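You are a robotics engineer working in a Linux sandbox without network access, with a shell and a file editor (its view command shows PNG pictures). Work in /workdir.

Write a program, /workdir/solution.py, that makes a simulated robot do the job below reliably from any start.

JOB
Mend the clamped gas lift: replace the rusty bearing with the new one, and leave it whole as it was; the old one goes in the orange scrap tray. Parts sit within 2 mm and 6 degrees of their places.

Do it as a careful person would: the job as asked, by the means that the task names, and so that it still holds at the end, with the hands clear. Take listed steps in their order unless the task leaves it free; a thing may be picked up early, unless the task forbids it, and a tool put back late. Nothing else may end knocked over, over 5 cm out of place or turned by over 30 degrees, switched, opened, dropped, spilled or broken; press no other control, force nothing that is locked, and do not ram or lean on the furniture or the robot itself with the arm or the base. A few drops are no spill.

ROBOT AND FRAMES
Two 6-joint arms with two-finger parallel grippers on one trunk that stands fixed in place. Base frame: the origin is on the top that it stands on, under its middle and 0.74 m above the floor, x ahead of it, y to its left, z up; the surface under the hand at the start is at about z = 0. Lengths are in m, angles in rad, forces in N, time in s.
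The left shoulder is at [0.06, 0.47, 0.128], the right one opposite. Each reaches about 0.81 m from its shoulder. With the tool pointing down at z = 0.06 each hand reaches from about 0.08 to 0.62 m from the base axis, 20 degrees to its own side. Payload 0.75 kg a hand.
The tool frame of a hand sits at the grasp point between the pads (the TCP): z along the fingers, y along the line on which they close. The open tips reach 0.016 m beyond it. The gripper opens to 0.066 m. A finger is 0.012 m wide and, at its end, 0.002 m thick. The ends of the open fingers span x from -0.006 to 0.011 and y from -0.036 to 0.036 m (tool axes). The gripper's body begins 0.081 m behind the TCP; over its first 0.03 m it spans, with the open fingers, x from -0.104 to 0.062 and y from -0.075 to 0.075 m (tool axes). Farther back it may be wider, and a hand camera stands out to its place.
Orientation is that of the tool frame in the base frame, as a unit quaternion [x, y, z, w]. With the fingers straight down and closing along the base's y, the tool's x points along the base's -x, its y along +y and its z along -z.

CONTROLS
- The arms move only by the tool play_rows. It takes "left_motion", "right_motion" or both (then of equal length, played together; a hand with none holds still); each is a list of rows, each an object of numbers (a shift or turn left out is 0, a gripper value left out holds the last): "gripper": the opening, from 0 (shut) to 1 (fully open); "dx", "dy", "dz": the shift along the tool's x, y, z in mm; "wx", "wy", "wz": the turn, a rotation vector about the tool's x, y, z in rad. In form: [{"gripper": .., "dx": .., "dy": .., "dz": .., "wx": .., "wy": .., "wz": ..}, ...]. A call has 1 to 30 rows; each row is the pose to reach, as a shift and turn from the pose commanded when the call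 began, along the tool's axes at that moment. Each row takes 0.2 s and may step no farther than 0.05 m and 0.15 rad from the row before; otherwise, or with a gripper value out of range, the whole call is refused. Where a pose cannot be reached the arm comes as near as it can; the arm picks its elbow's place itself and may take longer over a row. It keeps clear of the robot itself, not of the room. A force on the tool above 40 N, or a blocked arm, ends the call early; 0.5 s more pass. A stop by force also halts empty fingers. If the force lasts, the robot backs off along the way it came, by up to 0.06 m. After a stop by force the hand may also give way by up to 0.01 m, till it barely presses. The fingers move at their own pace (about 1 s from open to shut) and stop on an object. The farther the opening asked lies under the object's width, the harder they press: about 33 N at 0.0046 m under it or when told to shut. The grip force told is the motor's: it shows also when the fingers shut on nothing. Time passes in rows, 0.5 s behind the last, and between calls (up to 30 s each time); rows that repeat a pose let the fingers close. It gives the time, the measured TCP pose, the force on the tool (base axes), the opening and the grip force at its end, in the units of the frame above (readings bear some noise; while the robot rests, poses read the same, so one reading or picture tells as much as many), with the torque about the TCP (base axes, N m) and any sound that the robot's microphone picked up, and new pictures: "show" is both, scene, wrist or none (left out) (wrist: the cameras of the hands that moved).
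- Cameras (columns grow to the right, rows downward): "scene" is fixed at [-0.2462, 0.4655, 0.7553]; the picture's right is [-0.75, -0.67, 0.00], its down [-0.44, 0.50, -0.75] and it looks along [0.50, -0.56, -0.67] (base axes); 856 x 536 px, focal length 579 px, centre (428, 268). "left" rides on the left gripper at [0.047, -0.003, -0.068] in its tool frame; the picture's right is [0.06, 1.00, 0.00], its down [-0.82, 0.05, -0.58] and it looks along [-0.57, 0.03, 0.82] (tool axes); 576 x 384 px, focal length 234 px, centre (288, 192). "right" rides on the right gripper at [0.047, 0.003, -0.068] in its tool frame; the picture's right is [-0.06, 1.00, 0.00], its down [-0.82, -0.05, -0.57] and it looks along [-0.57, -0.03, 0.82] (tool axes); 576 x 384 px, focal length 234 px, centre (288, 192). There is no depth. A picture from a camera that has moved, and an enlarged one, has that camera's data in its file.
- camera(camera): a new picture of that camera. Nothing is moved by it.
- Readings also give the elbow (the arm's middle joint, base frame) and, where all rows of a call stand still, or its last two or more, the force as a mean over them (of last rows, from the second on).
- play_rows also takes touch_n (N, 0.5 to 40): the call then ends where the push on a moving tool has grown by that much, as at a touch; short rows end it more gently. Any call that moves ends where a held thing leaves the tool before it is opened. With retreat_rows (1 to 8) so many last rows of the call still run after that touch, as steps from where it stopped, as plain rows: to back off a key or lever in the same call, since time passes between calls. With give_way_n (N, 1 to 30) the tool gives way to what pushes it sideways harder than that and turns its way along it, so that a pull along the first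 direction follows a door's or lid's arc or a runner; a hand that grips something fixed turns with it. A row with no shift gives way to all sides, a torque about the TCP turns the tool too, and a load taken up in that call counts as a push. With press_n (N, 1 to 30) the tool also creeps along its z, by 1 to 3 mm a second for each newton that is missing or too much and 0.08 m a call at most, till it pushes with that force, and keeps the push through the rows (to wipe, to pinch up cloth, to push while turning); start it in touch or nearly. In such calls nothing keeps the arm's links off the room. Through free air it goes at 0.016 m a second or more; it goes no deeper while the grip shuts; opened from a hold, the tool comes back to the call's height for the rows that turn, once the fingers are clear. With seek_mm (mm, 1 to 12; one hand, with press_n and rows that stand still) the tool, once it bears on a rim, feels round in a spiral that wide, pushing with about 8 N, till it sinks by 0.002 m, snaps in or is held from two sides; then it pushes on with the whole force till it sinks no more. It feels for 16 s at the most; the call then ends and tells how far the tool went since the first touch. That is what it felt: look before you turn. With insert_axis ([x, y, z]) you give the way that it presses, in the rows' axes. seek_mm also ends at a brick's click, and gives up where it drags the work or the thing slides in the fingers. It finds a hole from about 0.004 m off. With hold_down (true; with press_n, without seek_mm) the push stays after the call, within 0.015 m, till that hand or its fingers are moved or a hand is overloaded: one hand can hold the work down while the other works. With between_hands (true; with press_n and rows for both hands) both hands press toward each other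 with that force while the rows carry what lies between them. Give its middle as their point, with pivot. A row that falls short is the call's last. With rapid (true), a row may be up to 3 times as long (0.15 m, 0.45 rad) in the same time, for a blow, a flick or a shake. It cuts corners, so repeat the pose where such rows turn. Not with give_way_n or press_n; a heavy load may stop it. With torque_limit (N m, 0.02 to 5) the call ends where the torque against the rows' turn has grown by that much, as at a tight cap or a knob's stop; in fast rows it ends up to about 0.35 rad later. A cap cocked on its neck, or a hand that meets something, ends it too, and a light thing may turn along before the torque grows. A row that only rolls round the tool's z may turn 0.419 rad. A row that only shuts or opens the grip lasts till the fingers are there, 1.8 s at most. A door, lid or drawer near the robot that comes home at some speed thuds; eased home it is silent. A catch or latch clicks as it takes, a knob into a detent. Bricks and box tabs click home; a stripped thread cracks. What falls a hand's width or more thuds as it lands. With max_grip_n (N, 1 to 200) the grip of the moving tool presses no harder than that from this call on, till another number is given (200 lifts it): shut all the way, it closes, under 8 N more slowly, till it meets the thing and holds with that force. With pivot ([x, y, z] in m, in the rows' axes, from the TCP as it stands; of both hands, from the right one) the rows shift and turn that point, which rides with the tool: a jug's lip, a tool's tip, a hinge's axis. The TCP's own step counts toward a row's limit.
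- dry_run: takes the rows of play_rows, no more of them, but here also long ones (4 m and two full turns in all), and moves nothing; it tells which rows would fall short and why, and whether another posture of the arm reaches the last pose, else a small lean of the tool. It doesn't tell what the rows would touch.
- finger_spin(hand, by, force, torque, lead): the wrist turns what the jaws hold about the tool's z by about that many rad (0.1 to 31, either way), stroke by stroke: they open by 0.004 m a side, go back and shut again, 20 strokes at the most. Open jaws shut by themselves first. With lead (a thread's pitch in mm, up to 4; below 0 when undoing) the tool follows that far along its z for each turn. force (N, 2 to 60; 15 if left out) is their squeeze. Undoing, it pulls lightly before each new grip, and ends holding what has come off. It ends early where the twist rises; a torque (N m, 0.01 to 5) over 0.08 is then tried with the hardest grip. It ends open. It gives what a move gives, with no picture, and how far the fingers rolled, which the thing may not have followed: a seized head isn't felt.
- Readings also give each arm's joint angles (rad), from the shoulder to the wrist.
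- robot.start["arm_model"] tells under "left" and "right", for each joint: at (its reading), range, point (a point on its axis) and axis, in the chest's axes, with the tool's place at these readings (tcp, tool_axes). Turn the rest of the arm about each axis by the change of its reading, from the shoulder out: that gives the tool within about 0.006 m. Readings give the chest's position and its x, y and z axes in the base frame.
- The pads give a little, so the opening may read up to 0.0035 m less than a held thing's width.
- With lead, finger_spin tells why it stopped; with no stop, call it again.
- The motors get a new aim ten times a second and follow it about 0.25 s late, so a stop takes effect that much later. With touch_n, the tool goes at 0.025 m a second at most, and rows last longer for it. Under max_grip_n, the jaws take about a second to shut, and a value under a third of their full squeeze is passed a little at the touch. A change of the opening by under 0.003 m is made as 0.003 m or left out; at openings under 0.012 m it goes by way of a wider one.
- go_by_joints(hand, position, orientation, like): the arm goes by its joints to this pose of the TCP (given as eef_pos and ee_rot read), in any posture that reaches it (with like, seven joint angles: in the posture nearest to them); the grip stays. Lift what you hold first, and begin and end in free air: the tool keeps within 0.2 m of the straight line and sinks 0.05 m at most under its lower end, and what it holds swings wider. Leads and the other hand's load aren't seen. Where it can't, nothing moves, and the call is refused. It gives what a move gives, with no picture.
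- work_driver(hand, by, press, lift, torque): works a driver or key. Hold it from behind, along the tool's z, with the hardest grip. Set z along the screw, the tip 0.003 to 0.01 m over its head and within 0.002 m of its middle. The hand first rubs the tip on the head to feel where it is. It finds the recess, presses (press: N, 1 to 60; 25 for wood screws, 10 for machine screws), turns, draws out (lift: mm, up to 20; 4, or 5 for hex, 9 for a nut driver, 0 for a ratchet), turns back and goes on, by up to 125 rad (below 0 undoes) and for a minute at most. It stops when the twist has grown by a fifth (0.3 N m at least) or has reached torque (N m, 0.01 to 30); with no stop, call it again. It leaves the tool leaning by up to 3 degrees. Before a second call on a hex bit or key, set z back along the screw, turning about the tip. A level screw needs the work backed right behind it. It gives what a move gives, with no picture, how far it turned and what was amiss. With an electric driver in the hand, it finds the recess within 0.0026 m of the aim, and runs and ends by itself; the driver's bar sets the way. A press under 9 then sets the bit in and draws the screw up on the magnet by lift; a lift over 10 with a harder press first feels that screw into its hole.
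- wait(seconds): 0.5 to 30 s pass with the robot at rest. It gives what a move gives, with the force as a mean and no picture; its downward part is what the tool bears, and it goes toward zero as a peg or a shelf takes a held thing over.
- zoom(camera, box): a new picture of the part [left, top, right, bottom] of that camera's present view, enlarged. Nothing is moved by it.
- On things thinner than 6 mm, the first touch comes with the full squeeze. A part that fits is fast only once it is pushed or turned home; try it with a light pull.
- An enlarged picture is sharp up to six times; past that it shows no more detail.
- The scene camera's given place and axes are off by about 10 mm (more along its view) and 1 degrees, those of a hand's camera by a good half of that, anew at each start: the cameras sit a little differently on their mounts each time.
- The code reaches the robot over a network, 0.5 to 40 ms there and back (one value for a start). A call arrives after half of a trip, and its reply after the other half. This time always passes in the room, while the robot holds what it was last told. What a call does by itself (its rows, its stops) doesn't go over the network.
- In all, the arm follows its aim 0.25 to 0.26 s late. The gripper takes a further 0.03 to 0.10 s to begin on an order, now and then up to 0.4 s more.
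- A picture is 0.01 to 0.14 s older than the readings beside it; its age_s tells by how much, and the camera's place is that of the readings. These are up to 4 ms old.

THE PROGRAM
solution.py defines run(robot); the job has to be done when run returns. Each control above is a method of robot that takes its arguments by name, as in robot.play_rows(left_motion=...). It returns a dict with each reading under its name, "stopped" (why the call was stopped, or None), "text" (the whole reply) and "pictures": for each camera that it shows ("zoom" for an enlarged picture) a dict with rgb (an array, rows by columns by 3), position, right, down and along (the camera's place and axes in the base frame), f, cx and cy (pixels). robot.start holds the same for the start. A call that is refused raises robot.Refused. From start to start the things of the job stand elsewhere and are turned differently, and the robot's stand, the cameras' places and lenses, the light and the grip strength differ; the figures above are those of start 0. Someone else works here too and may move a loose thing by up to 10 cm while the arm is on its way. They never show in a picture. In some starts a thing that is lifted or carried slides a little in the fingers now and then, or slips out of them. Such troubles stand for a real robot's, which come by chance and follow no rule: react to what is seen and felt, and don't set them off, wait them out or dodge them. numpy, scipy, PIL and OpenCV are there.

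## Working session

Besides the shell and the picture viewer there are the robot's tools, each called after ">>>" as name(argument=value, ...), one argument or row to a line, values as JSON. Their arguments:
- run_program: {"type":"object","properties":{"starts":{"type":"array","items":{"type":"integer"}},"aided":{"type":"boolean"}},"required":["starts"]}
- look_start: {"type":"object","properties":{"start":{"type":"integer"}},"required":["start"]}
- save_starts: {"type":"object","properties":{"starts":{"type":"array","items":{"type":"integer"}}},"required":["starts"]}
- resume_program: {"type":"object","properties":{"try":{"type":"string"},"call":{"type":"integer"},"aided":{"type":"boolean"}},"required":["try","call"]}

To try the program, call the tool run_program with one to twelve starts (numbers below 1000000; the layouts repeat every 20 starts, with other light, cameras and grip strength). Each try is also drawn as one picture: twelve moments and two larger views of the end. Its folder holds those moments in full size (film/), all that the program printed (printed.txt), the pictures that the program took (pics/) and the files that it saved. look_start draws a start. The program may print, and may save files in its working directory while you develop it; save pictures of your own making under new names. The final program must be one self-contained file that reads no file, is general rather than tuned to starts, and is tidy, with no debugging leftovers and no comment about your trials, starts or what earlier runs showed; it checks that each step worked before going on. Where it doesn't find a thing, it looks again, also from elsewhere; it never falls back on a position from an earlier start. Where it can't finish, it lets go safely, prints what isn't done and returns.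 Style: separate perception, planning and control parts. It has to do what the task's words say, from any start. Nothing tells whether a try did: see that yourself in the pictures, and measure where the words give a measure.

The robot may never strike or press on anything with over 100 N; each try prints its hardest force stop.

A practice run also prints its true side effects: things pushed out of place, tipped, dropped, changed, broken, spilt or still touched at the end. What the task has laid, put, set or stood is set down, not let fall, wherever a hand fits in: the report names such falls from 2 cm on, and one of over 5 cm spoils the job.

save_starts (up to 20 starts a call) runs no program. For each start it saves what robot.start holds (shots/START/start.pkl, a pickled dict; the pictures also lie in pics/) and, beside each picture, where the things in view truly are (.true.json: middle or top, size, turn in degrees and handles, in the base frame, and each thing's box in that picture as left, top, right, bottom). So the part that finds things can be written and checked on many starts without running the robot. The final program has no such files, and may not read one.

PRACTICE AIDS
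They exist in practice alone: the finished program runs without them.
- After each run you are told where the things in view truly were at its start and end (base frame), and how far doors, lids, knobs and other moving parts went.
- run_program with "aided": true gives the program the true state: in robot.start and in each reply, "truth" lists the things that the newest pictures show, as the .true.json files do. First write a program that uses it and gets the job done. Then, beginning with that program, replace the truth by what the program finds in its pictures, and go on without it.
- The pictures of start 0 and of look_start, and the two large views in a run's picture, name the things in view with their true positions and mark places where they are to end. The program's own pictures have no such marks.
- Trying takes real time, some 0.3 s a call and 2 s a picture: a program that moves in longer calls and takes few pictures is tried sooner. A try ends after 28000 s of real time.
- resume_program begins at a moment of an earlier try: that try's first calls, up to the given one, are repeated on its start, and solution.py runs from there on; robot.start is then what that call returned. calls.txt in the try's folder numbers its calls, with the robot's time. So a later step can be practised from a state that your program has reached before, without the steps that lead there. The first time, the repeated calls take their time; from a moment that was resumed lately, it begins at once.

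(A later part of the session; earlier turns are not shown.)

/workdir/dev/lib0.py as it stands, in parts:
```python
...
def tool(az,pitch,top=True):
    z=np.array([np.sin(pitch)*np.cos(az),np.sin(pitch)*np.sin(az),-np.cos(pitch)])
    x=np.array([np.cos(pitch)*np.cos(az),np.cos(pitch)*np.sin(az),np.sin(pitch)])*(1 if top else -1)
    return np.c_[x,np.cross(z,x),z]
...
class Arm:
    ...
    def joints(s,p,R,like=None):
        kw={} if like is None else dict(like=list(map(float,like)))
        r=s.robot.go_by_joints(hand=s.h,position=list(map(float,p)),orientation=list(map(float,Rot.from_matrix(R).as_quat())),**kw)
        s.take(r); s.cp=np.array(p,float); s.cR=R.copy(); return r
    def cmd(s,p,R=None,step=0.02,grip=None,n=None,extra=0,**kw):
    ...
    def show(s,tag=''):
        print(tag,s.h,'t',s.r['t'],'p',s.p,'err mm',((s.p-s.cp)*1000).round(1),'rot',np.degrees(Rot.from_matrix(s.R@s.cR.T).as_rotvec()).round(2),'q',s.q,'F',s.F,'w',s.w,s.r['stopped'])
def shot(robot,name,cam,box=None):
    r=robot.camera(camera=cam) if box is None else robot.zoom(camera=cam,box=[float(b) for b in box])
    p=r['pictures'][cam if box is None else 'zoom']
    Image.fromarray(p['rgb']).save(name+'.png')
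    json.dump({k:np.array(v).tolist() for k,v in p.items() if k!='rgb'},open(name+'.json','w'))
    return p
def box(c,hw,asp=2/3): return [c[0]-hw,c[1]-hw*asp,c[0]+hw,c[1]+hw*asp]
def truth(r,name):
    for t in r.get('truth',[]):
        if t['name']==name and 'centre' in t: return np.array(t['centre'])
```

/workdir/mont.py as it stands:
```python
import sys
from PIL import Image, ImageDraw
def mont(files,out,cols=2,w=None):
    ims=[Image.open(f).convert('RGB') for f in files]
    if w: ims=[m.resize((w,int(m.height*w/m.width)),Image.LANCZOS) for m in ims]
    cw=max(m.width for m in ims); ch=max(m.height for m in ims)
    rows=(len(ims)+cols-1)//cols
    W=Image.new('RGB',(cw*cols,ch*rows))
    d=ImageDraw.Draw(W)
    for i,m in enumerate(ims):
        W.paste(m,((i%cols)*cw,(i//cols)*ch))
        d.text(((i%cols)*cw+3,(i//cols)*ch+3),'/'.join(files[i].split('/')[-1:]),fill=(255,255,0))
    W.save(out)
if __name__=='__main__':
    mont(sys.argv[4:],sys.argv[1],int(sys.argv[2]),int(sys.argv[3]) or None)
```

>>> run_program(
  starts=[2],
  aided=true,
)

```text
start 2: the program ran to its end; ended at 48 s after 75 calls; force stops 0; side effects: none; picture: runs/003_start2/film.png
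truly, at the start (base frame, m): new bearing middle [0.205, -0.21, 0.022], turned -90.0 degrees; outer tube middle [0.25, -0.05, 0.133], turned -90.0 degrees; brass washer middle [0.25, -0.05, 0.196], turned -90.0 degrees; retaining cap middle [0.25, -0.05, 0.207], turned -90.0 degrees; orange scrap tray top [0.203, 0.181, 0.004], turned -62.0 degrees; orange scrap tray middle [0.203, 0.181, 0.014], turned -62.0 degrees
truly, at the end (base frame, m): new bearing middle [0.205, -0.21, 0.022], turned -90.0 degrees; outer tube middle [0.25, -0.05, 0.133], turned -90.0 degrees; brass washer middle [0.25, -0.05, 0.196], turned -90.0 degrees; retaining cap middle [0.25, -0.05, 0.207], turned -90.0 degrees; orange scrap tray top [0.203, 0.181, 0.004], turned -62.0 degrees; leaflet middle [0.477, -0.002, 0.133], turned -98.0 degrees; orange scrap tray middle [0.203, 0.181, 0.014], turned -62.0 degrees
.639] F [ 0.  -0.2 -4.3] w 0.066 None
step 2 1 right t 33.7 p [ 0.2495 -0.05    0.2362] err mm [ -0.5   0.  -16.8] rot [-2.11  0.88  0.11] q [1.056 0.054 0.    1.557 0.239 1.1   2.639] F [-0.8 -0.5 -3.8] w 0.066 None
step 2 1 right t 34.5 p [ 0.2497 -0.05    0.2373] err mm [ -0.3   0.  -16.7] rot [-1.95  0.87  0.11] q [1.054 0.052 0.    1.553 0.239 1.103 2.639] F [-0.3  0.  -4.3] w 0.066 None
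step 2 1 right t 35.2 p [ 0.2497 -0.0497  0.2385] err mm [ -0.3   0.3 -16.5] rot [-1.96  0.83  0.26] q [1.054 0.052 0.    1.55  0.239 1.107 2.639] F [ 0.6  0.9 -3.3] w 0.066 None
step 2 -1 right t 36.1 p [ 0.2497 -0.0497  0.2389] err mm [ -0.3   0.3 -15.1] rot [-1.96  0.83  0.26] q [1.054 0.052 0.    1.55  0.239 1.107 2.639] F [ 2.2  2.9 -1.9] w 0.066 None
step 2 -1 right t 36.8 p [ 0.2498 -0.0497  0.239 ] err mm [ -0.2   0.3 -14. ] rot [-1.8   0.83  0.26] q [1.054 0.052 0.    1.55  0.239 1.107 2.639] F [ 2.7  4.9 -0.5] w 0.066 None
step 2 -1 right t 37.5 p [ 0.2504 -0.049   0.2394] err mm [  0.4   1.  -12.6] rot [-1.71  0.61  0.12] q [1.054 0.052 0.    1.55  0.239 1.101 2.641] F [3.8 6.4 2.1] w 0.066 None
step 2 -1 right t 38.3 p [ 0.2506 -0.0488  0.2396] err mm [  0.6   1.2 -11.4] rot [-1.55  0.6   0.12] q [1.054 0.052 0.    1.55  0.239 1.1   2.641] F [4.1 8.3 2.7] w 0.066 None
step 2 -1 right t 39.2 p [ 0.2507 -0.0488  0.2391] err mm [  0.7   1.2 -10.9] rot [-1.48  0.52  0.1 ] q [1.054 0.051 0.    1.552 0.239 1.096 2.641] F [3.4 7.1 4. ] w 0.066 None
step 2 -1 right t 39.9 p [ 0.2507 -0.0489  0.2382] err mm [  0.7   1.1 -10.8] rot [-1.47  0.56 -0.05] q [1.054 0.051 0.    1.557 0.239 1.091 2.641] F [3.3 6.1 2.6] w 0.066 None
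step 2 -1 right t 40.6 p [ 0.2509 -0.0489  0.2375] err mm [  0.9   1.1 -10.5] rot [-1.3   0.53  0.02] q [1.054 0.051 0.    1.559 0.239 1.087 2.639] F [3.5 6.5 2.9] w 0.066 None
step 2 -1 right t 41.4 p [ 0.2508 -0.0489  0.2368] err mm [  0.8   1.1 -10.2] rot [-1.3   0.53  0.02] q [1.054 0.051 0.    1.562 0.239 1.086 2.637] F [3.7 6.6 2.1] w 0.066 None
 right t 43.1 p [ 0.2501 -0.0487  0.2363] err mm [  0.1   1.3 -10.7] rot [-1.29  0.69  0.07] q [1.054 0.051 0.    1.566 0.244 1.082 2.635] F [2.8 4.7 0.8] w 0.0 None
 right t 44.6 p [ 0.2501 -0.0488  0.2362] err mm [  0.1   1.2 -10.8] rot [-1.29  0.69  0.07] q [1.054 0.051 0.    1.566 0.244 1.082 2.635] F [4.  5.5 1.9] w 0.0301 None
 left t 47.2 p [0.2158 0.0448 0.2435] err mm [ 0.1  0.9 -3.5] rot [0.69 0.2  0.  ] q [ 1.22  -0.195  0.     2.016  0.003  0.375 -0.003] F [-0.2 -0.8  2.4] w 0.066 None
```

```bash
cd /workdir; cut -c1-190 runs/003_start2/printed.txt | head -92; cd runs/003_start2; python3 ../../mont.py /tmp/a.png 3 640 a0.png a1.png a2.png a3.png a4.png s0.png s1.png l0.png l1.png s2.png
```

```text
t: 2.7
left_eef_pos: [0.3006, 0.4699, 0.325]
left_ee_rot: [0.0, 1.0, 0.002, -0.005]
left_ft_force: [0.6, 0.8, 0.7]
left_torque: [-0.06, 0.06, -0.01]
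left_grip_width: 0.066
left_grip_force: 0.1
left_joint angles: [0.003, -0.333, 0.0, 1.587, -0.003, 1.901, 0.002]
left_elbow: [0.0178, 0.4701, 0.431]
right_eef_pos: [0.2497, -0.0519, 0.2786]
right_ee_rot: [0.71, 0.66, 0.179, -0.169]
right_ft_force: [-3.7, -6.3, -4.4]
right_torque: [-0.05, -0.09, -0.01]
right_grip_width: 0.066
right_grip_force: 0.1
right_joint angles: [1.054, 0.044, 0.0, 1.431, 0.225, 1.22, 2.667]
right_elbow: [0.096, -0.4071, 0.4251]
chest position: [0.0001, 0.0, 0.1279]
chest axes: [[1.0, 0.0, 0.0], [0.0, 1.0, 0.0], [0.0, 0.0, 1.0]]
 right t 2.7 p [ 0.2497 -0.0519  0.2786] err mm [-0.3 -1.9 -8.4] rot [-1.48  0.32  0.22] q [1.054 0.044 0.    1.431 0.225 1.22  2.667] F [-3.7 -6.3 -4.4] w 0.066 None
t: 3.8
left_eef_pos: [0.3007, 0.4699, 0.325]
left_ee_rot: [0.0, 1.0, 0.002, -0.005]
left_ft_force: [0.5, 0.3, -0.1]
left_torque: [-0.05, 0.05, -0.01]
left_grip_width: 0.066
left_grip_force: 0.1
left_joint angles: [0.003, -0.333, 0.0, 1.587, -0.003, 1.901, 0.002]
left_elbow: [0.0178, 0.4701, 0.431]
right_eef_pos: [0.2506, -0.0498, 0.2422]
right_ee_rot: [0.71, 0.658, 0.181, -0.172]
right_ft_force: [1.5, 3.4, 3.2]
right_torque: [-0.13, -0.03, 0.0]
right_grip_width: 0.066
right_grip_force: 0.0
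right_joint angles: [1.052, 0.045, 0.0, 1.553, 0.241, 1.096, 2.637]
right_elbow: [0.096, -0.4071, 0.4251]
right joints allow a turn about the tool's z of: [0.349, -5.585]
chest position: [0.0001, 0.0, 0.1279]
chest axes: [[1.0, 0.0, 0.0], [0.0, 1.0, 0.0], [0.0, 0.0, 1.0]]
 right t 3.8 p [ 0.2506 -0.0498  0.2422] err mm [ 0.6  0.2 -4.8] rot [-1.05  0.43  0.08] q [1.052 0.045 0.    1.553 0.241 1.096 2.637] F [1.5 3.4 3.2] w 0.066 None
[288.9767 183.8799]
step 0 1 right t 5.1 p [ 0.251  -0.0501  0.2414] err mm [ 0.  -0.1 -5.6] rot [-1.07  0.41  0.16] q [1.051 0.045 0.    1.555 0.243 1.093 2.634] F [-0.2  1.   2.3] w 0.066 None
step 0 1 right t 5.8 p [ 0.2515 -0.0504  0.2413] err mm [-0.5 -0.4 -5.7] rot [-1.05  0.43  0.08] q [1.049 0.045 0.    1.555 0.244 1.093 2.632] F [-0.5  0.2  1.7] w 0.066 None
step 0 1 right t 6.6 p [ 0.252  -0.0505  0.2412] err mm [-1.  -0.5 -5.8] rot [-1.07  0.41  0.16] q [1.049 0.045 0.    1.557 0.244 1.093 2.63 ] F [0.  1.  1.8] w 0.066 None
step 0 1 right t 7.3 p [ 0.2527 -0.0508  0.2413] err mm [-1.3 -0.8 -5.7] rot [-1.07  0.41  0.16] q [1.047 0.045 0.    1.557 0.246 1.093 2.628] F [-1.7 -2.9  0.5] w 0.066 None
step 0 1 right t 8.2 p [ 0.2534 -0.051   0.2414] err mm [-1.6 -1.  -5.6] rot [-0.96  0.5   0.1 ] q [1.044 0.045 0.    1.555 0.246 1.093 2.627] F [-1.9 -2.8 -1.6] w 0.066 None
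step 0 1 right t 8.9 p [ 0.2542 -0.0513  0.2412] err mm [-1.8 -1.3 -5.8] rot [-0.96  0.5   0.1 ] q [1.042 0.045 0.    1.555 0.248 1.093 2.623] F [-2.3 -3.1 -1. ] w 0.066 None
step 0 1 right t 9.7 p [ 0.2557 -0.0517  0.2398] err mm [-1.3 -1.7 -7.2] rot [-1.12  0.51  0.1 ] q [1.038 0.049 0.    1.555 0.25  1.093 2.62 ] F [-2.8 -5.  -3.1] w 0.066 None
step 0 1 right t 10.4 p [ 0.256  -0.052   0.2395] err mm [-2.  -2.  -7.5] rot [-1.3   0.53  0.02] q [1.037 0.049 0.    1.555 0.25  1.096 2.618] F [-4.1 -5.6 -3.6] w 0.066 None
step 0 -1 right t 11.3 p [ 0.2561 -0.0518  0.2395] err mm [-0.9 -1.8 -7.5] rot [-1.3   0.53  0.02] q [1.037 0.051 0.    1.553 0.25  1.096 2.618] F [-2.8 -3.5 -1.4] w 0.066 None
step 0 -1 right t 12.0 p [ 0.2561 -0.0518  0.2395] err mm [ 0.1 -1.8 -7.5] rot [-1.14  0.53  0.02] q [1.037 0.051 0.    1.553 0.25  1.096 2.618] F [-1.3 -3.8 -1.5] w 0.066 None
step 0 -1 right t 12.8 p [ 0.2558 -0.0516  0.2395] err mm [ 0.8 -1.6 -7.5] rot [-1.2   0.59  0.12] q [1.038 0.051 0.    1.553 0.25  1.096 2.62 ] F [ 1.4 -1.3  0. ] w 0.066 None
step 0 -1 right t 13.5 p [ 0.2552 -0.0513  0.2395] err mm [ 1.2 -1.3 -7.5] rot [-1.2   0.59  0.12] q [1.038 0.051 0.    1.553 0.25  1.096 2.621] F [-0.3  0.1  0.4] w 0.066 None
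step 0 -1 right t 14.4 p [ 0.2539 -0.0508  0.2398] err mm [ 0.9 -0.8 -7.2] rot [-1.29  0.69  0.07] q [1.042 0.051 0.    1.553 0.25  1.096 2.623] F [2.2 2.  2. ] w 0.066 None
step 0 -1 right t 15.1 p [ 0.2536 -0.0501  0.2397] err mm [ 1.6 -0.1 -7.3] rot [-1.13  0.69  0.07] q [1.044 0.051 0.    1.553 0.25  1.094 2.625] F [2.7 2.3 2. ] w 0.066 None
step 0 -1 right t 15.9 p [ 0.2525 -0.0501  0.239 ] err mm [ 1.5 -0.1 -8. ] rot [-1.29  0.69  0.07] q [1.045 0.051 0.    1.555 0.248 1.094 2.628] F [2.6 5.6 3. ] w 0.066 None
step 0 -1 right t 16.6 p [ 0.252  -0.0498  0.2383] err mm [ 2.   0.2 -8.7] rot [-1.29  0.69  0.07] q [1.049 0.051 0.    1.559 0.248 1.091 2.63 ] F [2.5 5.5 3. ] w 0.066 None
step 1 1 right t 17.5 p [ 0.2515 -0.0496  0.2382] err mm [ 1.5 -0.6 -8.8] rot [-1.29  0.69  0.07] q [1.051 0.051 0.    1.559 0.246 1.091 2.634] F [1.7 2.9 1.5] w 0.066 None
step 1 1 right t 18.2 p [ 0.2517 -0.0486  0.2385] err mm [ 1.7 -0.6 -8.5] rot [-1.04  0.47 -0.08] q [1.052 0.051 0.    1.559 0.244 1.086 2.634] F [1.  0.9 0.6] w 0.066 None
step 1 1 right t 19.0 p [ 0.2512 -0.0483  0.2384] err mm [ 1.2 -1.3 -8.6] rot [-1.14  0.53  0.02] q [1.054 0.051 0.    1.559 0.243 1.086 2.637] F [-0.3 -0.8  0.5] w 0.066 None
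step 1 1 right t 19.7 p [ 0.2504 -0.0479  0.2385] err mm [ 0.4 -1.9 -8.5] rot [-1.14  0.53  0.02] q [1.056 0.051 0.    1.559 0.243 1.086 2.639] F [-1.6 -2.8 -1.2] w 0.066 None
step 1 1 right t 20.6 p [ 0.25   -0.0476  0.2387] err mm [ 0.  -2.6 -8.3] rot [-1.04  0.47 -0.08] q [1.056 0.051 0.    1.557 0.241 1.086 2.641] F [-2.9 -5.9 -2.9] w 0.066 None
step 1 1 right t 21.3 p [ 0.2502 -0.0464  0.2396] err mm [ 0.2 -2.4 -7.4] rot [-0.97  0.34  0.06] q [1.058 0.052 0.    1.552 0.241 1.086 2.642] F [-2.5 -6.6 -3.1] w 0.066 None
step 1 1 right t 22.1 p [ 0.25   -0.0458  0.2396] err mm [ 0.  -2.8 -7.4] rot [-0.97  0.34  0.06] q [1.059 0.054 0.    1.55  0.239 1.086 2.642] F [-3.  -7.6 -3.8] w 0.066 None
step 1 1 right t 22.8 p [ 0.2496 -0.0451  0.2391] err mm [-0.4 -3.1 -7.9] rot [-1.07  0.45  0.  ] q [1.061 0.056 0.    1.548 0.239 1.086 2.644] F [-3.8 -7.3 -3.5] w 0.066 None
step 1 -1 right t 23.7 p [ 0.2497 -0.045   0.2392] err mm [-0.3 -2.  -7.8] rot [-0.97  0.34  0.06] q [1.061 0.056 0.    1.548 0.239 1.086 2.644] F [-2.8 -6.9 -2.2] w 0.066 None
step 1 -1 right t 24.4 p [ 0.2497 -0.0449  0.2393] err mm [-0.3 -0.9 -7.7] rot [-0.97  0.34  0.06] q [1.061 0.056 0.    1.548 0.239 1.086 2.644] F [-2.2 -4.1 -1.3] w 0.066 None
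step 1 -1 right t 25.2 p [ 0.2497 -0.0449  0.2394] err mm [-0.3  0.1 -7.6] rot [-0.97  0.34  0.06] q [1.061 0.056 0.    1.548 0.239 1.086 2.644] F [-0.3 -0.4 -0.6] w 0.066 None
step 1 -1 right t 25.9 p [ 0.2497 -0.0449  0.2393] err mm [-0.3  1.1 -7.7] rot [-0.96  0.5   0.1 ] q [1.061 0.056 0.    1.548 0.239 1.086 2.644] F [1.  2.7 1.3] w 0.066 None
step 1 -1 right t 26.8 p [ 0.2496 -0.0451  0.2389] err mm [-0.4  1.9 -8.1] rot [-1.07  0.45  0.  ] q [1.061 0.056 0.    1.548 0.239 1.086 2.644] F [3.1 5.7 2.2] w 0.066 None
step 1 -1 right t 27.5 p [ 0.2502 -0.0468  0.2368] err mm [  0.2   1.2 -10.2] rot [-1.39  0.6   0.12] q [1.059 0.056 0.    1.555 0.239 1.086 2.641] F [2.6 5.3 3.1] w 0.066 None
step 1 -1 right t 28.3 p [ 0.2498 -0.0474  0.2354] err mm [ -0.2   1.6 -11.6] rot [-1.55  0.6   0.12] q [1.059 0.056 0.    1.559 0.239 1.086 2.641] F [3.5 8.2 2.6] w 0.066 None
step 1 -1 right t 29.0 p [ 0.2497 -0.0477  0.2344] err mm [ -0.3   2.3 -12.6] rot [-1.63  0.68  0.14] q [1.058 0.056 0.    1.562 0.239 1.084 2.641] F [4.6 8.6 2.7] w 0.066 None
step 2 1 right t 29.9 p [ 0.2499 -0.048   0.2345] err mm [ -0.1   2.  -13.5] rot [-1.65  0.7   0.07] q [1.058 0.056 0.    1.562 0.239 1.084 2.639] F [2.7 5.5 0.5] w 0.066 None
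step 2 1 right t 30.6 p [ 0.2501 -0.0484  0.2342] err mm [  0.1   1.6 -14.8] rot [-1.65  0.7   0.07] q [1.056 0.054 0.    1.562 0.239 1.086 2.639] F [ 0.4  4.6 -1.6] w 0.066 None
step 2 1 right t 31.4 p [ 0.2502 -0.0493  0.2341] err mm [  0.2   0.7 -15.9] rot [-1.78  0.73 -0.01] q [1.056 0.054 0.    1.562 0.239 1.089 2.639] F [ 0.2  3.6 -1.9] w 0.066 None
step 2 1 right t 32.1 p [ 0.2499 -0.0498  0.2341] err mm [ -0.1   0.2 -16.9] rot [-1.97  0.89  0.03] q [1.056 0.054 0.    1.562 0.239 1.093 2.639] F [-0.1  0.2 -4.2] w 0.066 None
step 2 1 right t 33.0 p [ 0.2495 -0.05    0.2345] err mm [ -0.5   0.  -17.5] rot [-2.05  0.93  0.21] q [1.056 0.054 0.    1.562 0.239 1.096 2.639] F [ 0.  -0.2 -4.3] w 0.066 None
step 2 1 right t 33.7 p [ 0.2495 -0.05    0.2362] err mm [ -0.5   0.  -16.8] rot [-2.11  0.88  0.11] q [1.056 0.054 0.    1.557 0.239 1.1   2.639] F [-0.8 -0.5 -3.8] w 0.066 None
step 2 1 right t 34.5 p [ 0.2497 -0.05    0.2373] err mm [ -0.3   0.  -16.7] rot [-1.95  0.87  0.11] q [1.054 0.052 0.    1.553 0.239 1.103 2.639] F [-0.3  0.  -4.3] w 0.066 None
step 2 1 right t 35.2 p [ 0.2497 -0.0497  0.2385] err mm [ -0.3   0.3 -16.5] rot [-1.96  0.83  0.26] q [1.054 0.052 0.    1.55  0.239 1.107 2.639] F [ 0.6  0.9 -3.3] w 0.066 None
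step 2 -1 right t 36.1 p [ 0.2497 -0.0497  0.2389] err mm [ -0.3   0.3 -15.1] rot [-1.96  0.83  0.26] q [1.054 0.052 0.    1.55  0.239 1.107 2.639] F [ 2.2  2.9 -1.9] w 0.066 None
step 2 -1 right t 36.8 p [ 0.2498 -0.0497  0.239 ] err mm [ -0.2   0.3 -14. ] rot [-1.8   0.83  0.26] q [1.054 0.052 0.    1.55  0.239 1.107 2.639] F [ 2.7  4.9 -0.5] w 0.066 None
step 2 -1 right t 37.5 p [ 0.2504 -0.049   0.2394] err mm [  0.4   1.  -12.6] rot [-1.71  0.61  0.12] q [1.054 0.052 0.    1.55  0.239 1.101 2.641] F [3.8 6.4 2.1] w 0.066 None
step 2 -1 right t 38.3 p [ 0.2506 -0.0488  0.2396] err mm [  0.6   1.2 -11.4] rot [-1.55  0.6   0.12] q [1.054 0.052 0.    1.55  0.239 1.1   2.641] F [4.1 8.3 2.7] w 0.066 None
step 2 -1 right t 39.2 p [ 0.2507 -0.0488  0.2391] err mm [  0.7   1.2 -10.9] rot [-1.48  0.52  0.1 ] q [1.054 0.051 0.    1.552 0.239 1.096 2.641] F [3.4 7.1 4. ] w 0.066 None
step 2 -1 right t 39.9 p [ 0.2507 -0.0489  0.2382] err mm [  0.7   1.1 -10.8] rot [-1.47  0.56 -0.05] q [1.054 0.051 0.    1.557 0.239 1.091 2.641] F [3.3 6.1 2.6] w 0.066 None
step 2 -1 right t 40.6 p [ 0.2509 -0.0489  0.2375] err mm [  0.9   1.1 -10.5] rot [-1.3   0.53  0.02] q [1.054 0.051 0.    1.559 0.239 1.087 2.639] F [3.5 6.5 2.9] w 0.066 None
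step 2 -1 right t 41.4 p [ 0.2508 -0.0489  0.2368] err mm [  0.8   1.1 -10.2] rot [-1.3   0.53  0.02] q [1.054 0.051 0.    1.562 0.239 1.086 2.637] F [3.7 6.6 2.1] w 0.066 None
 right t 43.1 p [ 0.2501 -0.0487  0.2363] err mm [  0.1   1.3 -10.7] rot [-1.29  0.69  0.07] q [1.054 0.051 0.    1.566 0.244 1.082 2.635] F [2.8 4.7 0.8] w 0.0 None
 right t 44.6 p [ 0.2501 -0.0488  0.2362] err mm [  0.1   1.2 -10.8] rot [-1.29  0.69  0.07] q [1.054 0.051 0.    1.566 0.244 1.082 2.635] F [4.  5.5 1.9] w 0.0301 None
```

View /tmp/a.png

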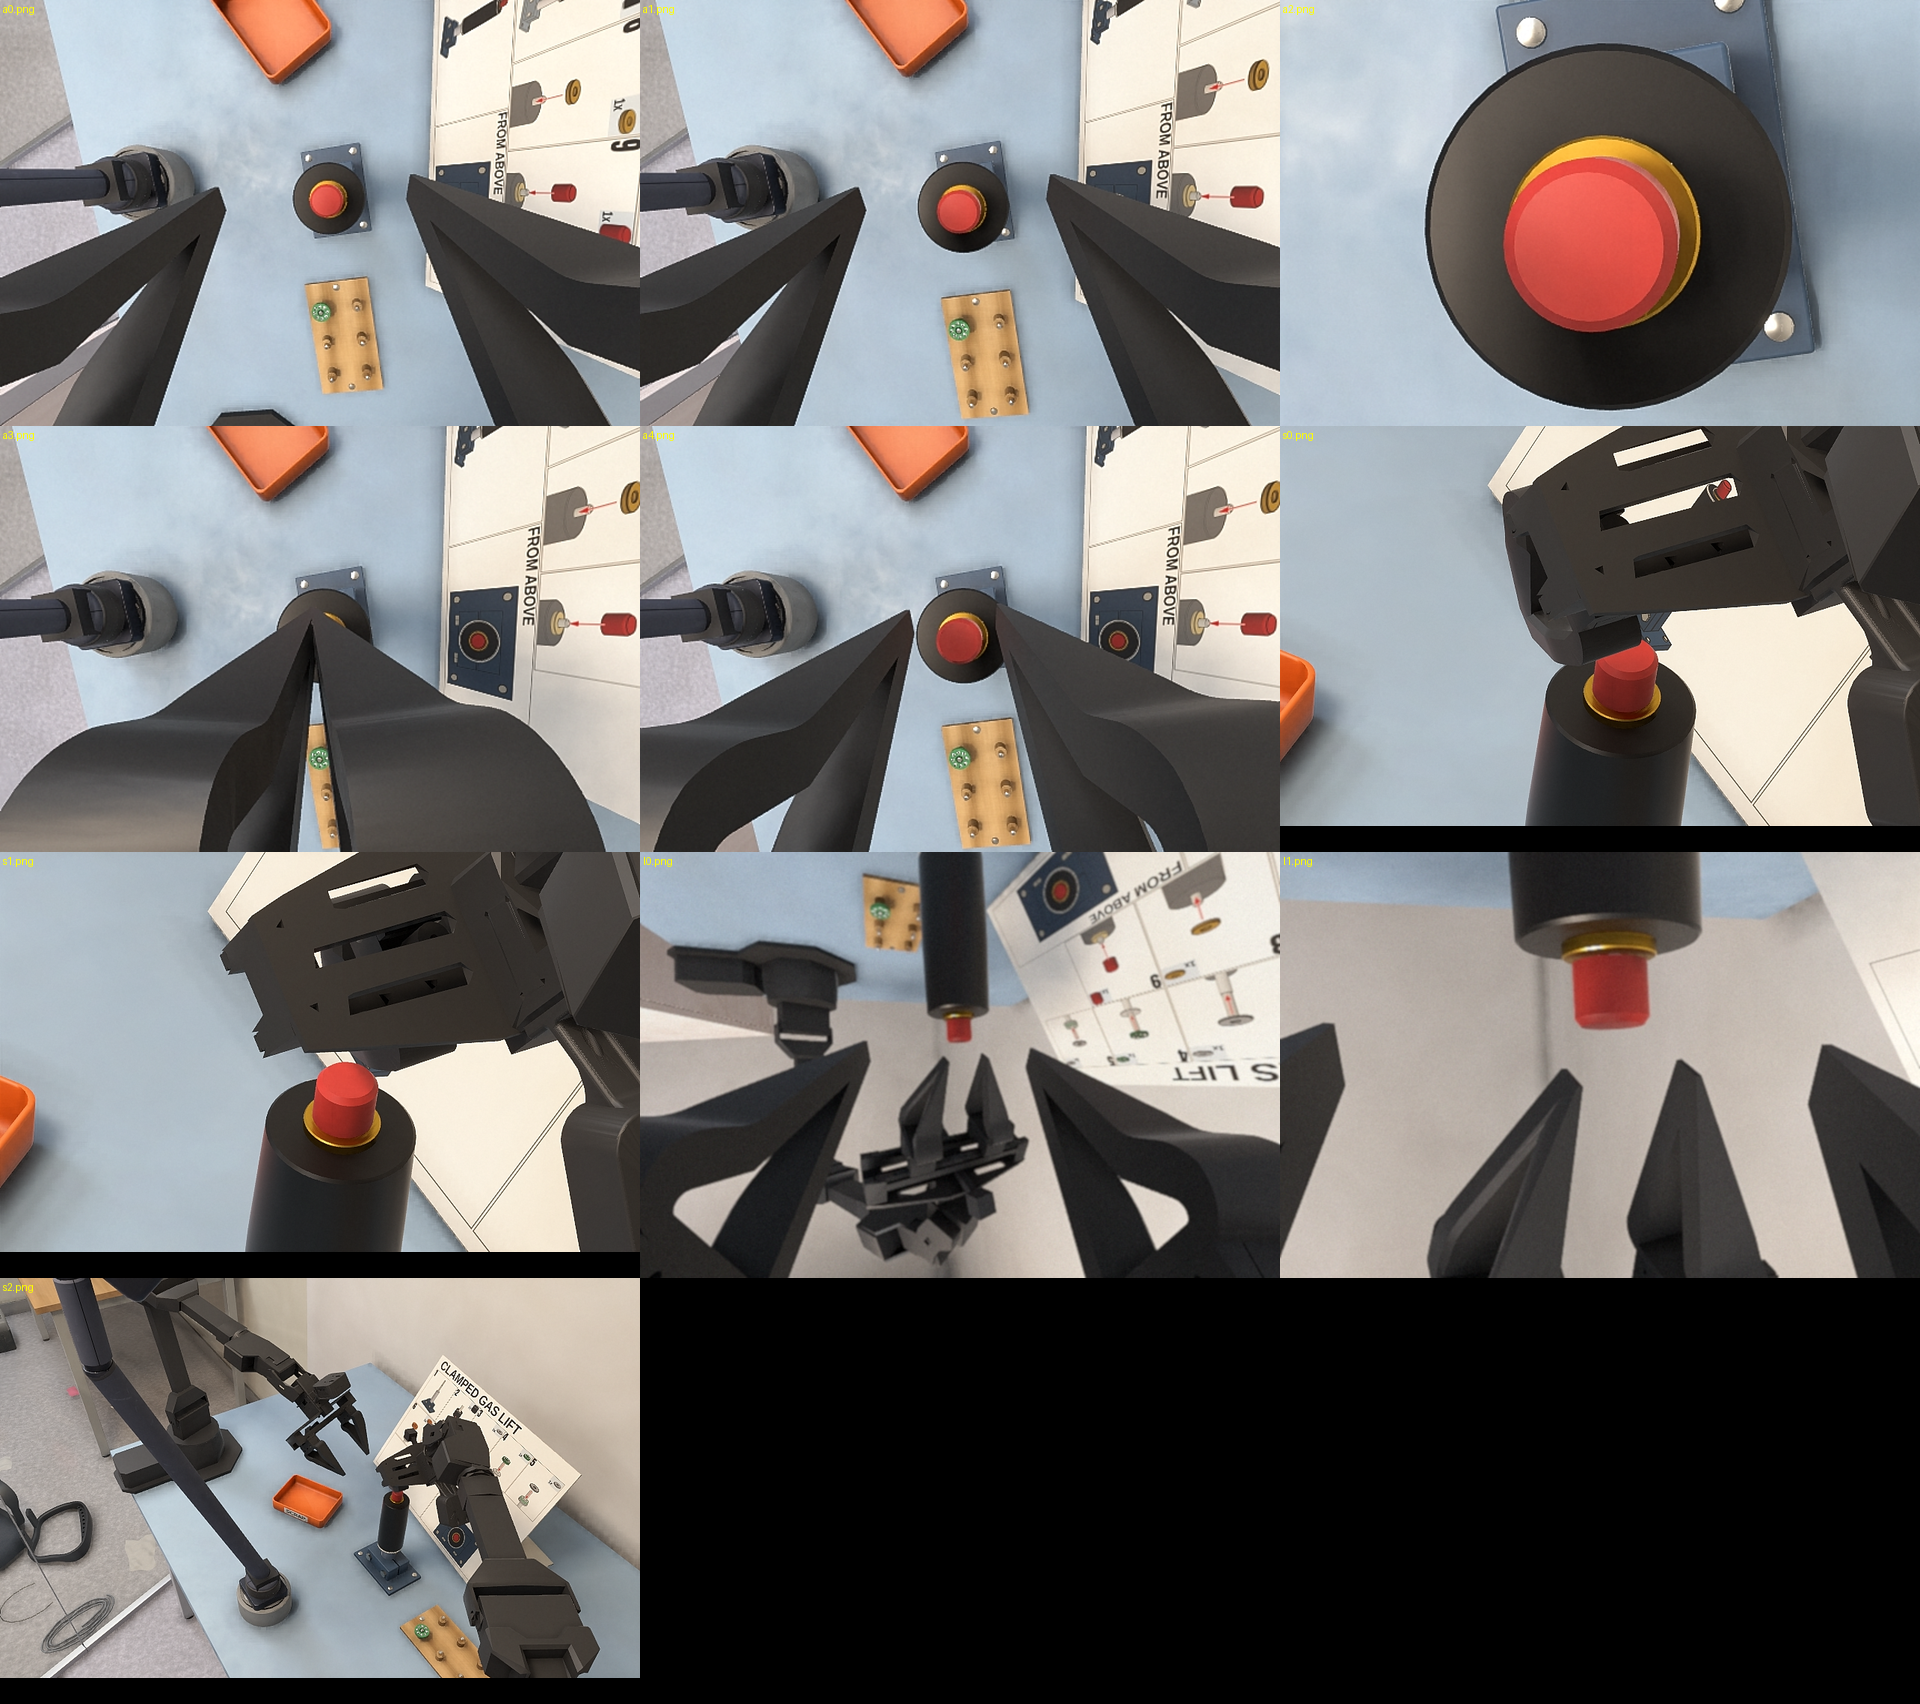

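```bash
cd /workdir; cat > dev/v0.py <<'EOF'
import numpy as np, json, cv2
from PIL import Image
from scipy.spatial.transform import Rotation as Rot
from scipy.optimize import least_squares
from scipy import ndimage as ndi
np.set_printoptions(precision=4,suppress=True,linewidth=200)
def load(n):
    n=n[:-4] if n.endswith('.png') else n
    d={k:(np.array(v) if isinstance(v,list) else v) for k,v in json.load(open(n+'.json')).items()}
    d['rgb']=np.array(Image.open(n+'.png').convert('RGB')); return d
def camR(c): return Rot.from_matrix(np.c_[c['right'],c['down'],c['along']]).as_matrix()
def ray(c,uv):
    uv=np.asarray(uv,float); d=np.stack([(uv[...,0]-c['cx'])/c['f'],(uv[...,1]-c['cy'])/c['f'],np.ones(uv.shape[:-1])],-1)
    return d@camR(c).T
def proj(c,p):
    d=(np.asarray(p)-c['position'])@camR(c)
    return np.stack([c['cx']+c['f']*d[...,0]/d[...,2],c['cy']+c['f']*d[...,1]/d[...,2]],-1)
EOF
cat > dev/a1.py <<'EOF'
from v0 import *
import glob
for f in ['a2']+[f'b{k:02d}' for k in range(12)]:
    c=load('/workdir/runs/003_start2/'+f); im=c['rgb'].astype(float)
    red=(im[...,0]>110)&(im[...,1]<0.55*im[...,0])&(im[...,2]>0.55*im[...,1])
    red=ndi.binary_fill_holes(ndi.binary_opening(red,iterations=2))
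    ys,xs=np.nonzero(red); r=np.sqrt(len(xs)/np.pi)
    d=ray(c,[xs.mean()+.5,ys.mean()+.5])*c['f']*0.009/r
    br=(im.min(2)>150)&(im[...,0]>im[...,2]-5)
    lab,n=ndi.label(br); out=[]
    for i in range(1,n+1):
        y,x=np.nonzero(lab==i)
        if 150<len(x)<900 and x.std()<9 and y.std()<9:
            v=ray(c,[x.mean()+.5,y.mean()+.5]); out.append(((c['position']+v*(0.008-c['position'][2])/v[2])[:2]*1000).round(1))
    print(f,c['position']*1000,((c['position']+d)*1000).round(2),out)
EOF
cd dev; python3 a1.py
```

```text
a2 [254.6 -42.2 323.6] [248.76 -52.97 217.06] [array([227. ,  -7.7]), array([ 289.3, -105.2])]
b00 [256.5 -43.3 323.6] [248.76 -53.23 217.2 ] [array([227.3,  -8.2]), array([ 291.3, -105.8])]
b01 [260.2 -44.3 321.9] [249.09 -53.33 217.49] [array([226.8,  -8.3]), array([ 289.1, -105.7])]
b02 [259.7 -43.7 321.8] [249.18 -53.3  217.17] [array([227.1,  -8.3]), array([ 290.9, -105.6])]
b03 [256.4 -42.  320.4] [248.75 -53.02 217.08] [array([227.,  -8.]), array([ 291. , -105.4])]
b04 [254.6 -40.6 320.4] [248.79 -52.89 217.02] [array([286.6,  -7.1]), array([227.1,  -7.8]), array([ 292.6, -105.6])]
b05 [253.8 -37.8 321.5] [249.05 -52.44 218.2 ] [array([287.7,  -5.6]), array([227.4,  -7.7])]
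b06 [253.8 -37.6 321.7] [249.05 -52.37 218.19] [array([287.1,  -4.9]), array([227. ,  -7.4])]
b07 [254.1 -39.5 316.4] [248.63 -52.47 217.52] [array([226.9,  -7.6])]
b08 [254.3 -40.9 316.2] [248.4  -52.8  216.95] [array([226.6,  -7.8]), array([ 292.9, -105.5])]
b09 [254.1 -41.1 320.7] [248.48 -52.88 217.34] [array([226.2,  -7.6])]
b10 [254.7 -40.9 321.8] [248.78 -53.01 217.28] [array([226.8,  -7.8]), array([ 292. , -105.6])]
b11 [255.1 -40.9 318.7] [248.84 -52.75 216.97] [array([227.3,  -7.8]), array([ 292.3, -105.4])]
```

```bash
cd /workdir; cat > dev/e2.py <<'EOF'
def run(robot):
    A=Arm(robot,'right'); B=Arm(robot,'left')
    L=truth(robot.start,'retaining cap'); N=truth(robot.start,'new bearing')
    az=np.arctan2(L[1]+.47,L[0]-.06)
    R=tool(az+np.radians(20),np.radians(30))
    r=A.joints(L+[0,0,.08],R,like=[az,.2,0,1.2,.2,1.1,2.6]); A.show()
    shot(robot,'a0','right')
    shot(robot,'f0','right',[168,130,312,226]);shot(robot,'f1','right',[300,130,444,226])
    A.cmd(A.cp,grip=0.3,n=1); A.show()
    shot(robot,'f2','right',[216,130,360,226])
    A.cmd(A.cp,grip=0.,n=1); A.show()
    shot(robot,'f3','right',[216,130,360,226])
    A.cmd(A.cp,grip=1.,n=1); A.show()
    # other camera on the fingers
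    az2=np.radians(-20)
    Rl=tool(az2,np.radians(55),False)
    A.cmd(A.cp+[0,0.03,0.02])
    B.joints(A.p+np.array([-0.055,0.085,-0.0]),tool(np.radians(-60),np.radians(55),False),like=[1.2,0,0,1.2,0,.5,0]); B.show()
    p=shot(robot,'l0','left')
    shot(robot,'l1','left',box(proj(p,A.p),96))
    sc=robot.start['pictures']['scene']
    shot(robot,'s0','scene',box(proj(sc,A.p),71))
    shot(robot,'s1','scene',box(proj(sc,B.p),71))
    B.cmd(B.cp+[0,0.15,0.03])
    Bc=np.array([L[0]-.02,L[1]-.205,0.02])
    A.cmd([Bc[0],Bc[1],.28]); A.show()
    A.cmd(Bc+[0,0,.09]); A.show()
    p=shot(robot,'p0','right')
    shot(robot,'p1','right',box(proj(p,Bc),192))
    A.cmd(N+[0,0,.05]); A.show()
    p=shot(robot,'p2','right')
    shot(robot,'p3','right',box(proj(p,N),72))
    shot(robot,'s2','scene')
    shot(robot,'s3','scene',box(proj(sc,N),71))
EOF
cat dev/lib0.py dev/e2.py > solution.py
```

```text
(no output)
```

>>> run_program(
  starts=[3,4],
  aided=true,
)

```text
start 3: the program ran to its end; ended at 20 s after 25 calls; force stops 0; side effects: none; picture: runs/004_start3/film.png
truly, at the start (base frame, m): new bearing middle [0.287, -0.206, 0.015], turned -99.0 degrees; outer tube middle [0.3, 0.0, 0.133], turned -90.0 degrees; brass washer middle [0.3, 0.0, 0.196], turned -90.0 degrees; retaining cap middle [0.3, 0.0, 0.207], turned -90.0 degrees; orange scrap tray top [0.316, 0.17, 0.004], turned -65.0 degrees; orange scrap tray middle [0.316, 0.17, 0.014], turned -65.0 degrees
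truly, at the end (base frame, m): new bearing middle [0.287, -0.206, 0.015], turned -99.0 degrees; outer tube middle [0.3, 0.0, 0.133], turned -90.0 degrees; brass washer middle [0.3, 0.0, 0.196], turned -90.0 degrees; retaining cap middle [0.3, 0.0, 0.207], turned -90.0 degrees; orange scrap tray top [0.316, 0.17, 0.004], turned -65.0 degrees; leaflet middle [0.562, -0.053, 0.133], turned -91.0 degrees; orange scrap tray middle [0.316, 0.17, 0.014], turned -65.0 degrees
 right t 2.7 p [ 0.3    -0.0019  0.2781] err mm [ 0.  -1.9 -8.9] rot [-1.51  0.37  0.07] q [1.019 0.291 0.    1.094 0.211 1.304 2.702] F [-4.8 -8.6 -5.2] w 0.0661 None
 right t 4.4 p [0.3003 0.0005 0.279 ] err mm [ 0.3  0.5 -8. ] rot [-0.76  0.4   0.09] q [1.019 0.293 0.    1.093 0.218 1.295 2.702] F [0.4 0.9 1.5] w 0.0196 None
 right t 5.5 p [0.3005 0.0004 0.2788] err mm [ 0.5  0.4 -8.2] rot [-0.84  0.33  0.07] q [1.019 0.293 0.    1.093 0.216 1.295 2.702] F [-1.9 -3.2 -0.9] w 0.0 None
 right t 7.1 p [0.3002 0.0006 0.2789] err mm [ 0.2  0.6 -8.1] rot [-0.75  0.56  0.14] q [1.019 0.293 0.    1.093 0.22  1.295 2.702] F [-1.5 -1.5 -0.5] w 0.0661 None
 left t 10.3 p [0.2465 0.1118 0.2888] err mm [ 1.9 -1.7 -8.3] rot [1.3  0.59 0.11] q [ 1.122 -0.38   0.     2.021 -0.117  0.571  0.141] F [ 3.4 -6.4  3.5] w 0.0661 None
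 right t 16.1 p [ 0.2829 -0.2023  0.2727] err mm [ 2.9  2.7 -7.3] rot [-0.72  0.66 -0.26] q [ 0.679 -0.286  0.     1.808  0.37   1.262  2.328] F [5.6 4.8 3. ] w 0.0661 None
 right t 18.4 p [ 0.2794 -0.2051  0.1087] err mm [-0.6 -0.1 -1.3] rot [-0.26  0.21  0.05] q [ 0.675 -0.173  0.     2.272  0.548  0.733  2.012] F [0.5 0.6 2.7] w 0.0661 None
 right t 19.8 p [ 0.2854 -0.2059  0.0641] err mm [-1.6  0.1 -0.9] rot [-0.2   0.27  0.16] q [ 0.658 -0.061  0.     2.332  0.682  0.6    1.829] F [0.4 0.6 3.4] w 0.0661 None

start 4: the program ran to its end; ended at 20 s after 25 calls; force stops 0; side effects: none; picture: runs/004_start4/film.png
truly, at the start (base frame, m): new bearing middle [0.255, -0.21, 0.022], turned -90.0 degrees; outer tube middle [0.3, -0.05, 0.133], turned -90.0 degrees; brass washer middle [0.3, -0.05, 0.196], turned -90.0 degrees; retaining cap middle [0.3, -0.05, 0.207], turned -90.0 degrees; orange scrap tray top [0.184, 0.046, 0.004], turned -64.0 degrees
truly, at the end (base frame, m): new bearing middle [0.255, -0.21, 0.022], turned -90.0 degrees; outer tube middle [0.3, -0.05, 0.133], turned -90.0 degrees; brass washer middle [0.3, -0.05, 0.196], turned -90.0 degrees; retaining cap middle [0.3, -0.05, 0.207], turned -90.0 degrees; orange scrap tray top [0.184, 0.046, 0.004], turned -64.0 degrees; orange scrap tray middle [0.184, 0.046, 0.014], turned -64.0 degrees; leaflet middle [0.571, 0.019, 0.133], turned -80.0 degrees
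 right t 2.1 p [ 0.3011 -0.0521  0.2832] err mm [ 1.1 -2.1 -3.8] rot [-0.89  0.16  0.03] q [0.962 0.122 0.    1.318 0.222 1.243 2.677] F [-0.4 -1.4  1.6] w 0.0661 None
 right t 3.7 p [ 0.3015 -0.0508  0.2807] err mm [ 1.5 -0.8 -6.3] rot [-0.89  0.16  0.03] q [0.962 0.126 0.    1.323 0.223 1.234 2.677] F [1.9 2.3 3.7] w 0.0197 None
 right t 4.8 p [ 0.3014 -0.0505  0.2806] err mm [ 1.4 -0.5 -6.4] rot [-0.78  0.25 -0.04] q [0.962 0.126 0.    1.323 0.223 1.234 2.677] F [3.3 3.  3.4] w 0.0 None
 right t 6.8 p [ 0.3013 -0.0506  0.2805] err mm [ 1.3 -0.6 -6.5] rot [-0.89  0.16  0.03] q [0.962 0.126 0.    1.323 0.223 1.234 2.677] F [-2.5 -3.  -2.3] w 0.0661 None
 left t 10.1 p [0.2457 0.0656 0.296 ] err mm [ 0.7  1.3 -3.4] rot [0.75 0.26 0.27] q [ 1.197 -0.244  0.     1.883 -0.236  0.576  0.286] F [0.1 1.1 3.5] w 0.0661 None
 right t 15.8 p [ 0.2812 -0.2546  0.2748] err mm [ 1.2  0.4 -5.2] rot [-0.52  0.51 -0.12] q [ 0.524 -0.401  0.     1.901  0.405  1.319  2.229] F [4.3 4.5 2.6] w 0.0661 None
 right t 18.3 p [ 0.2778 -0.257   0.1091] err mm [-2.2 -2.  -0.9] rot [-0.22  0.18  0.38] q [ 0.518 -0.284  0.     2.381  0.576  0.791  1.894] F [-0.3 -1.   2.3] w 0.0661 None
 right t 19.9 p [ 0.2546 -0.2132  0.0715] err mm [-0.4 -3.2 -0.5] rot [-0.39  0.03  0.33] q [ 0.73  -0.176  0.     2.426  0.62   0.562  1.99 ] F [ 1.2 -0.4  2.3] w 0.0661 None
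```

```bash
cd /workdir/runs/004_start3; python3 ../../mont.py /tmp/a.png 3 576 f0.png f1.png f2.png f3.png l0.png l1.png s0.png s1.png p0.png p1.png p3.png s3.png; cd ../004_start4;  python3 ../../mont.py /tmp/b.png 3 576 f0.png f1.png f2.png  l1.png s0.png s1.png p1.png p3.png s2.png
```

```text
(no output)
```

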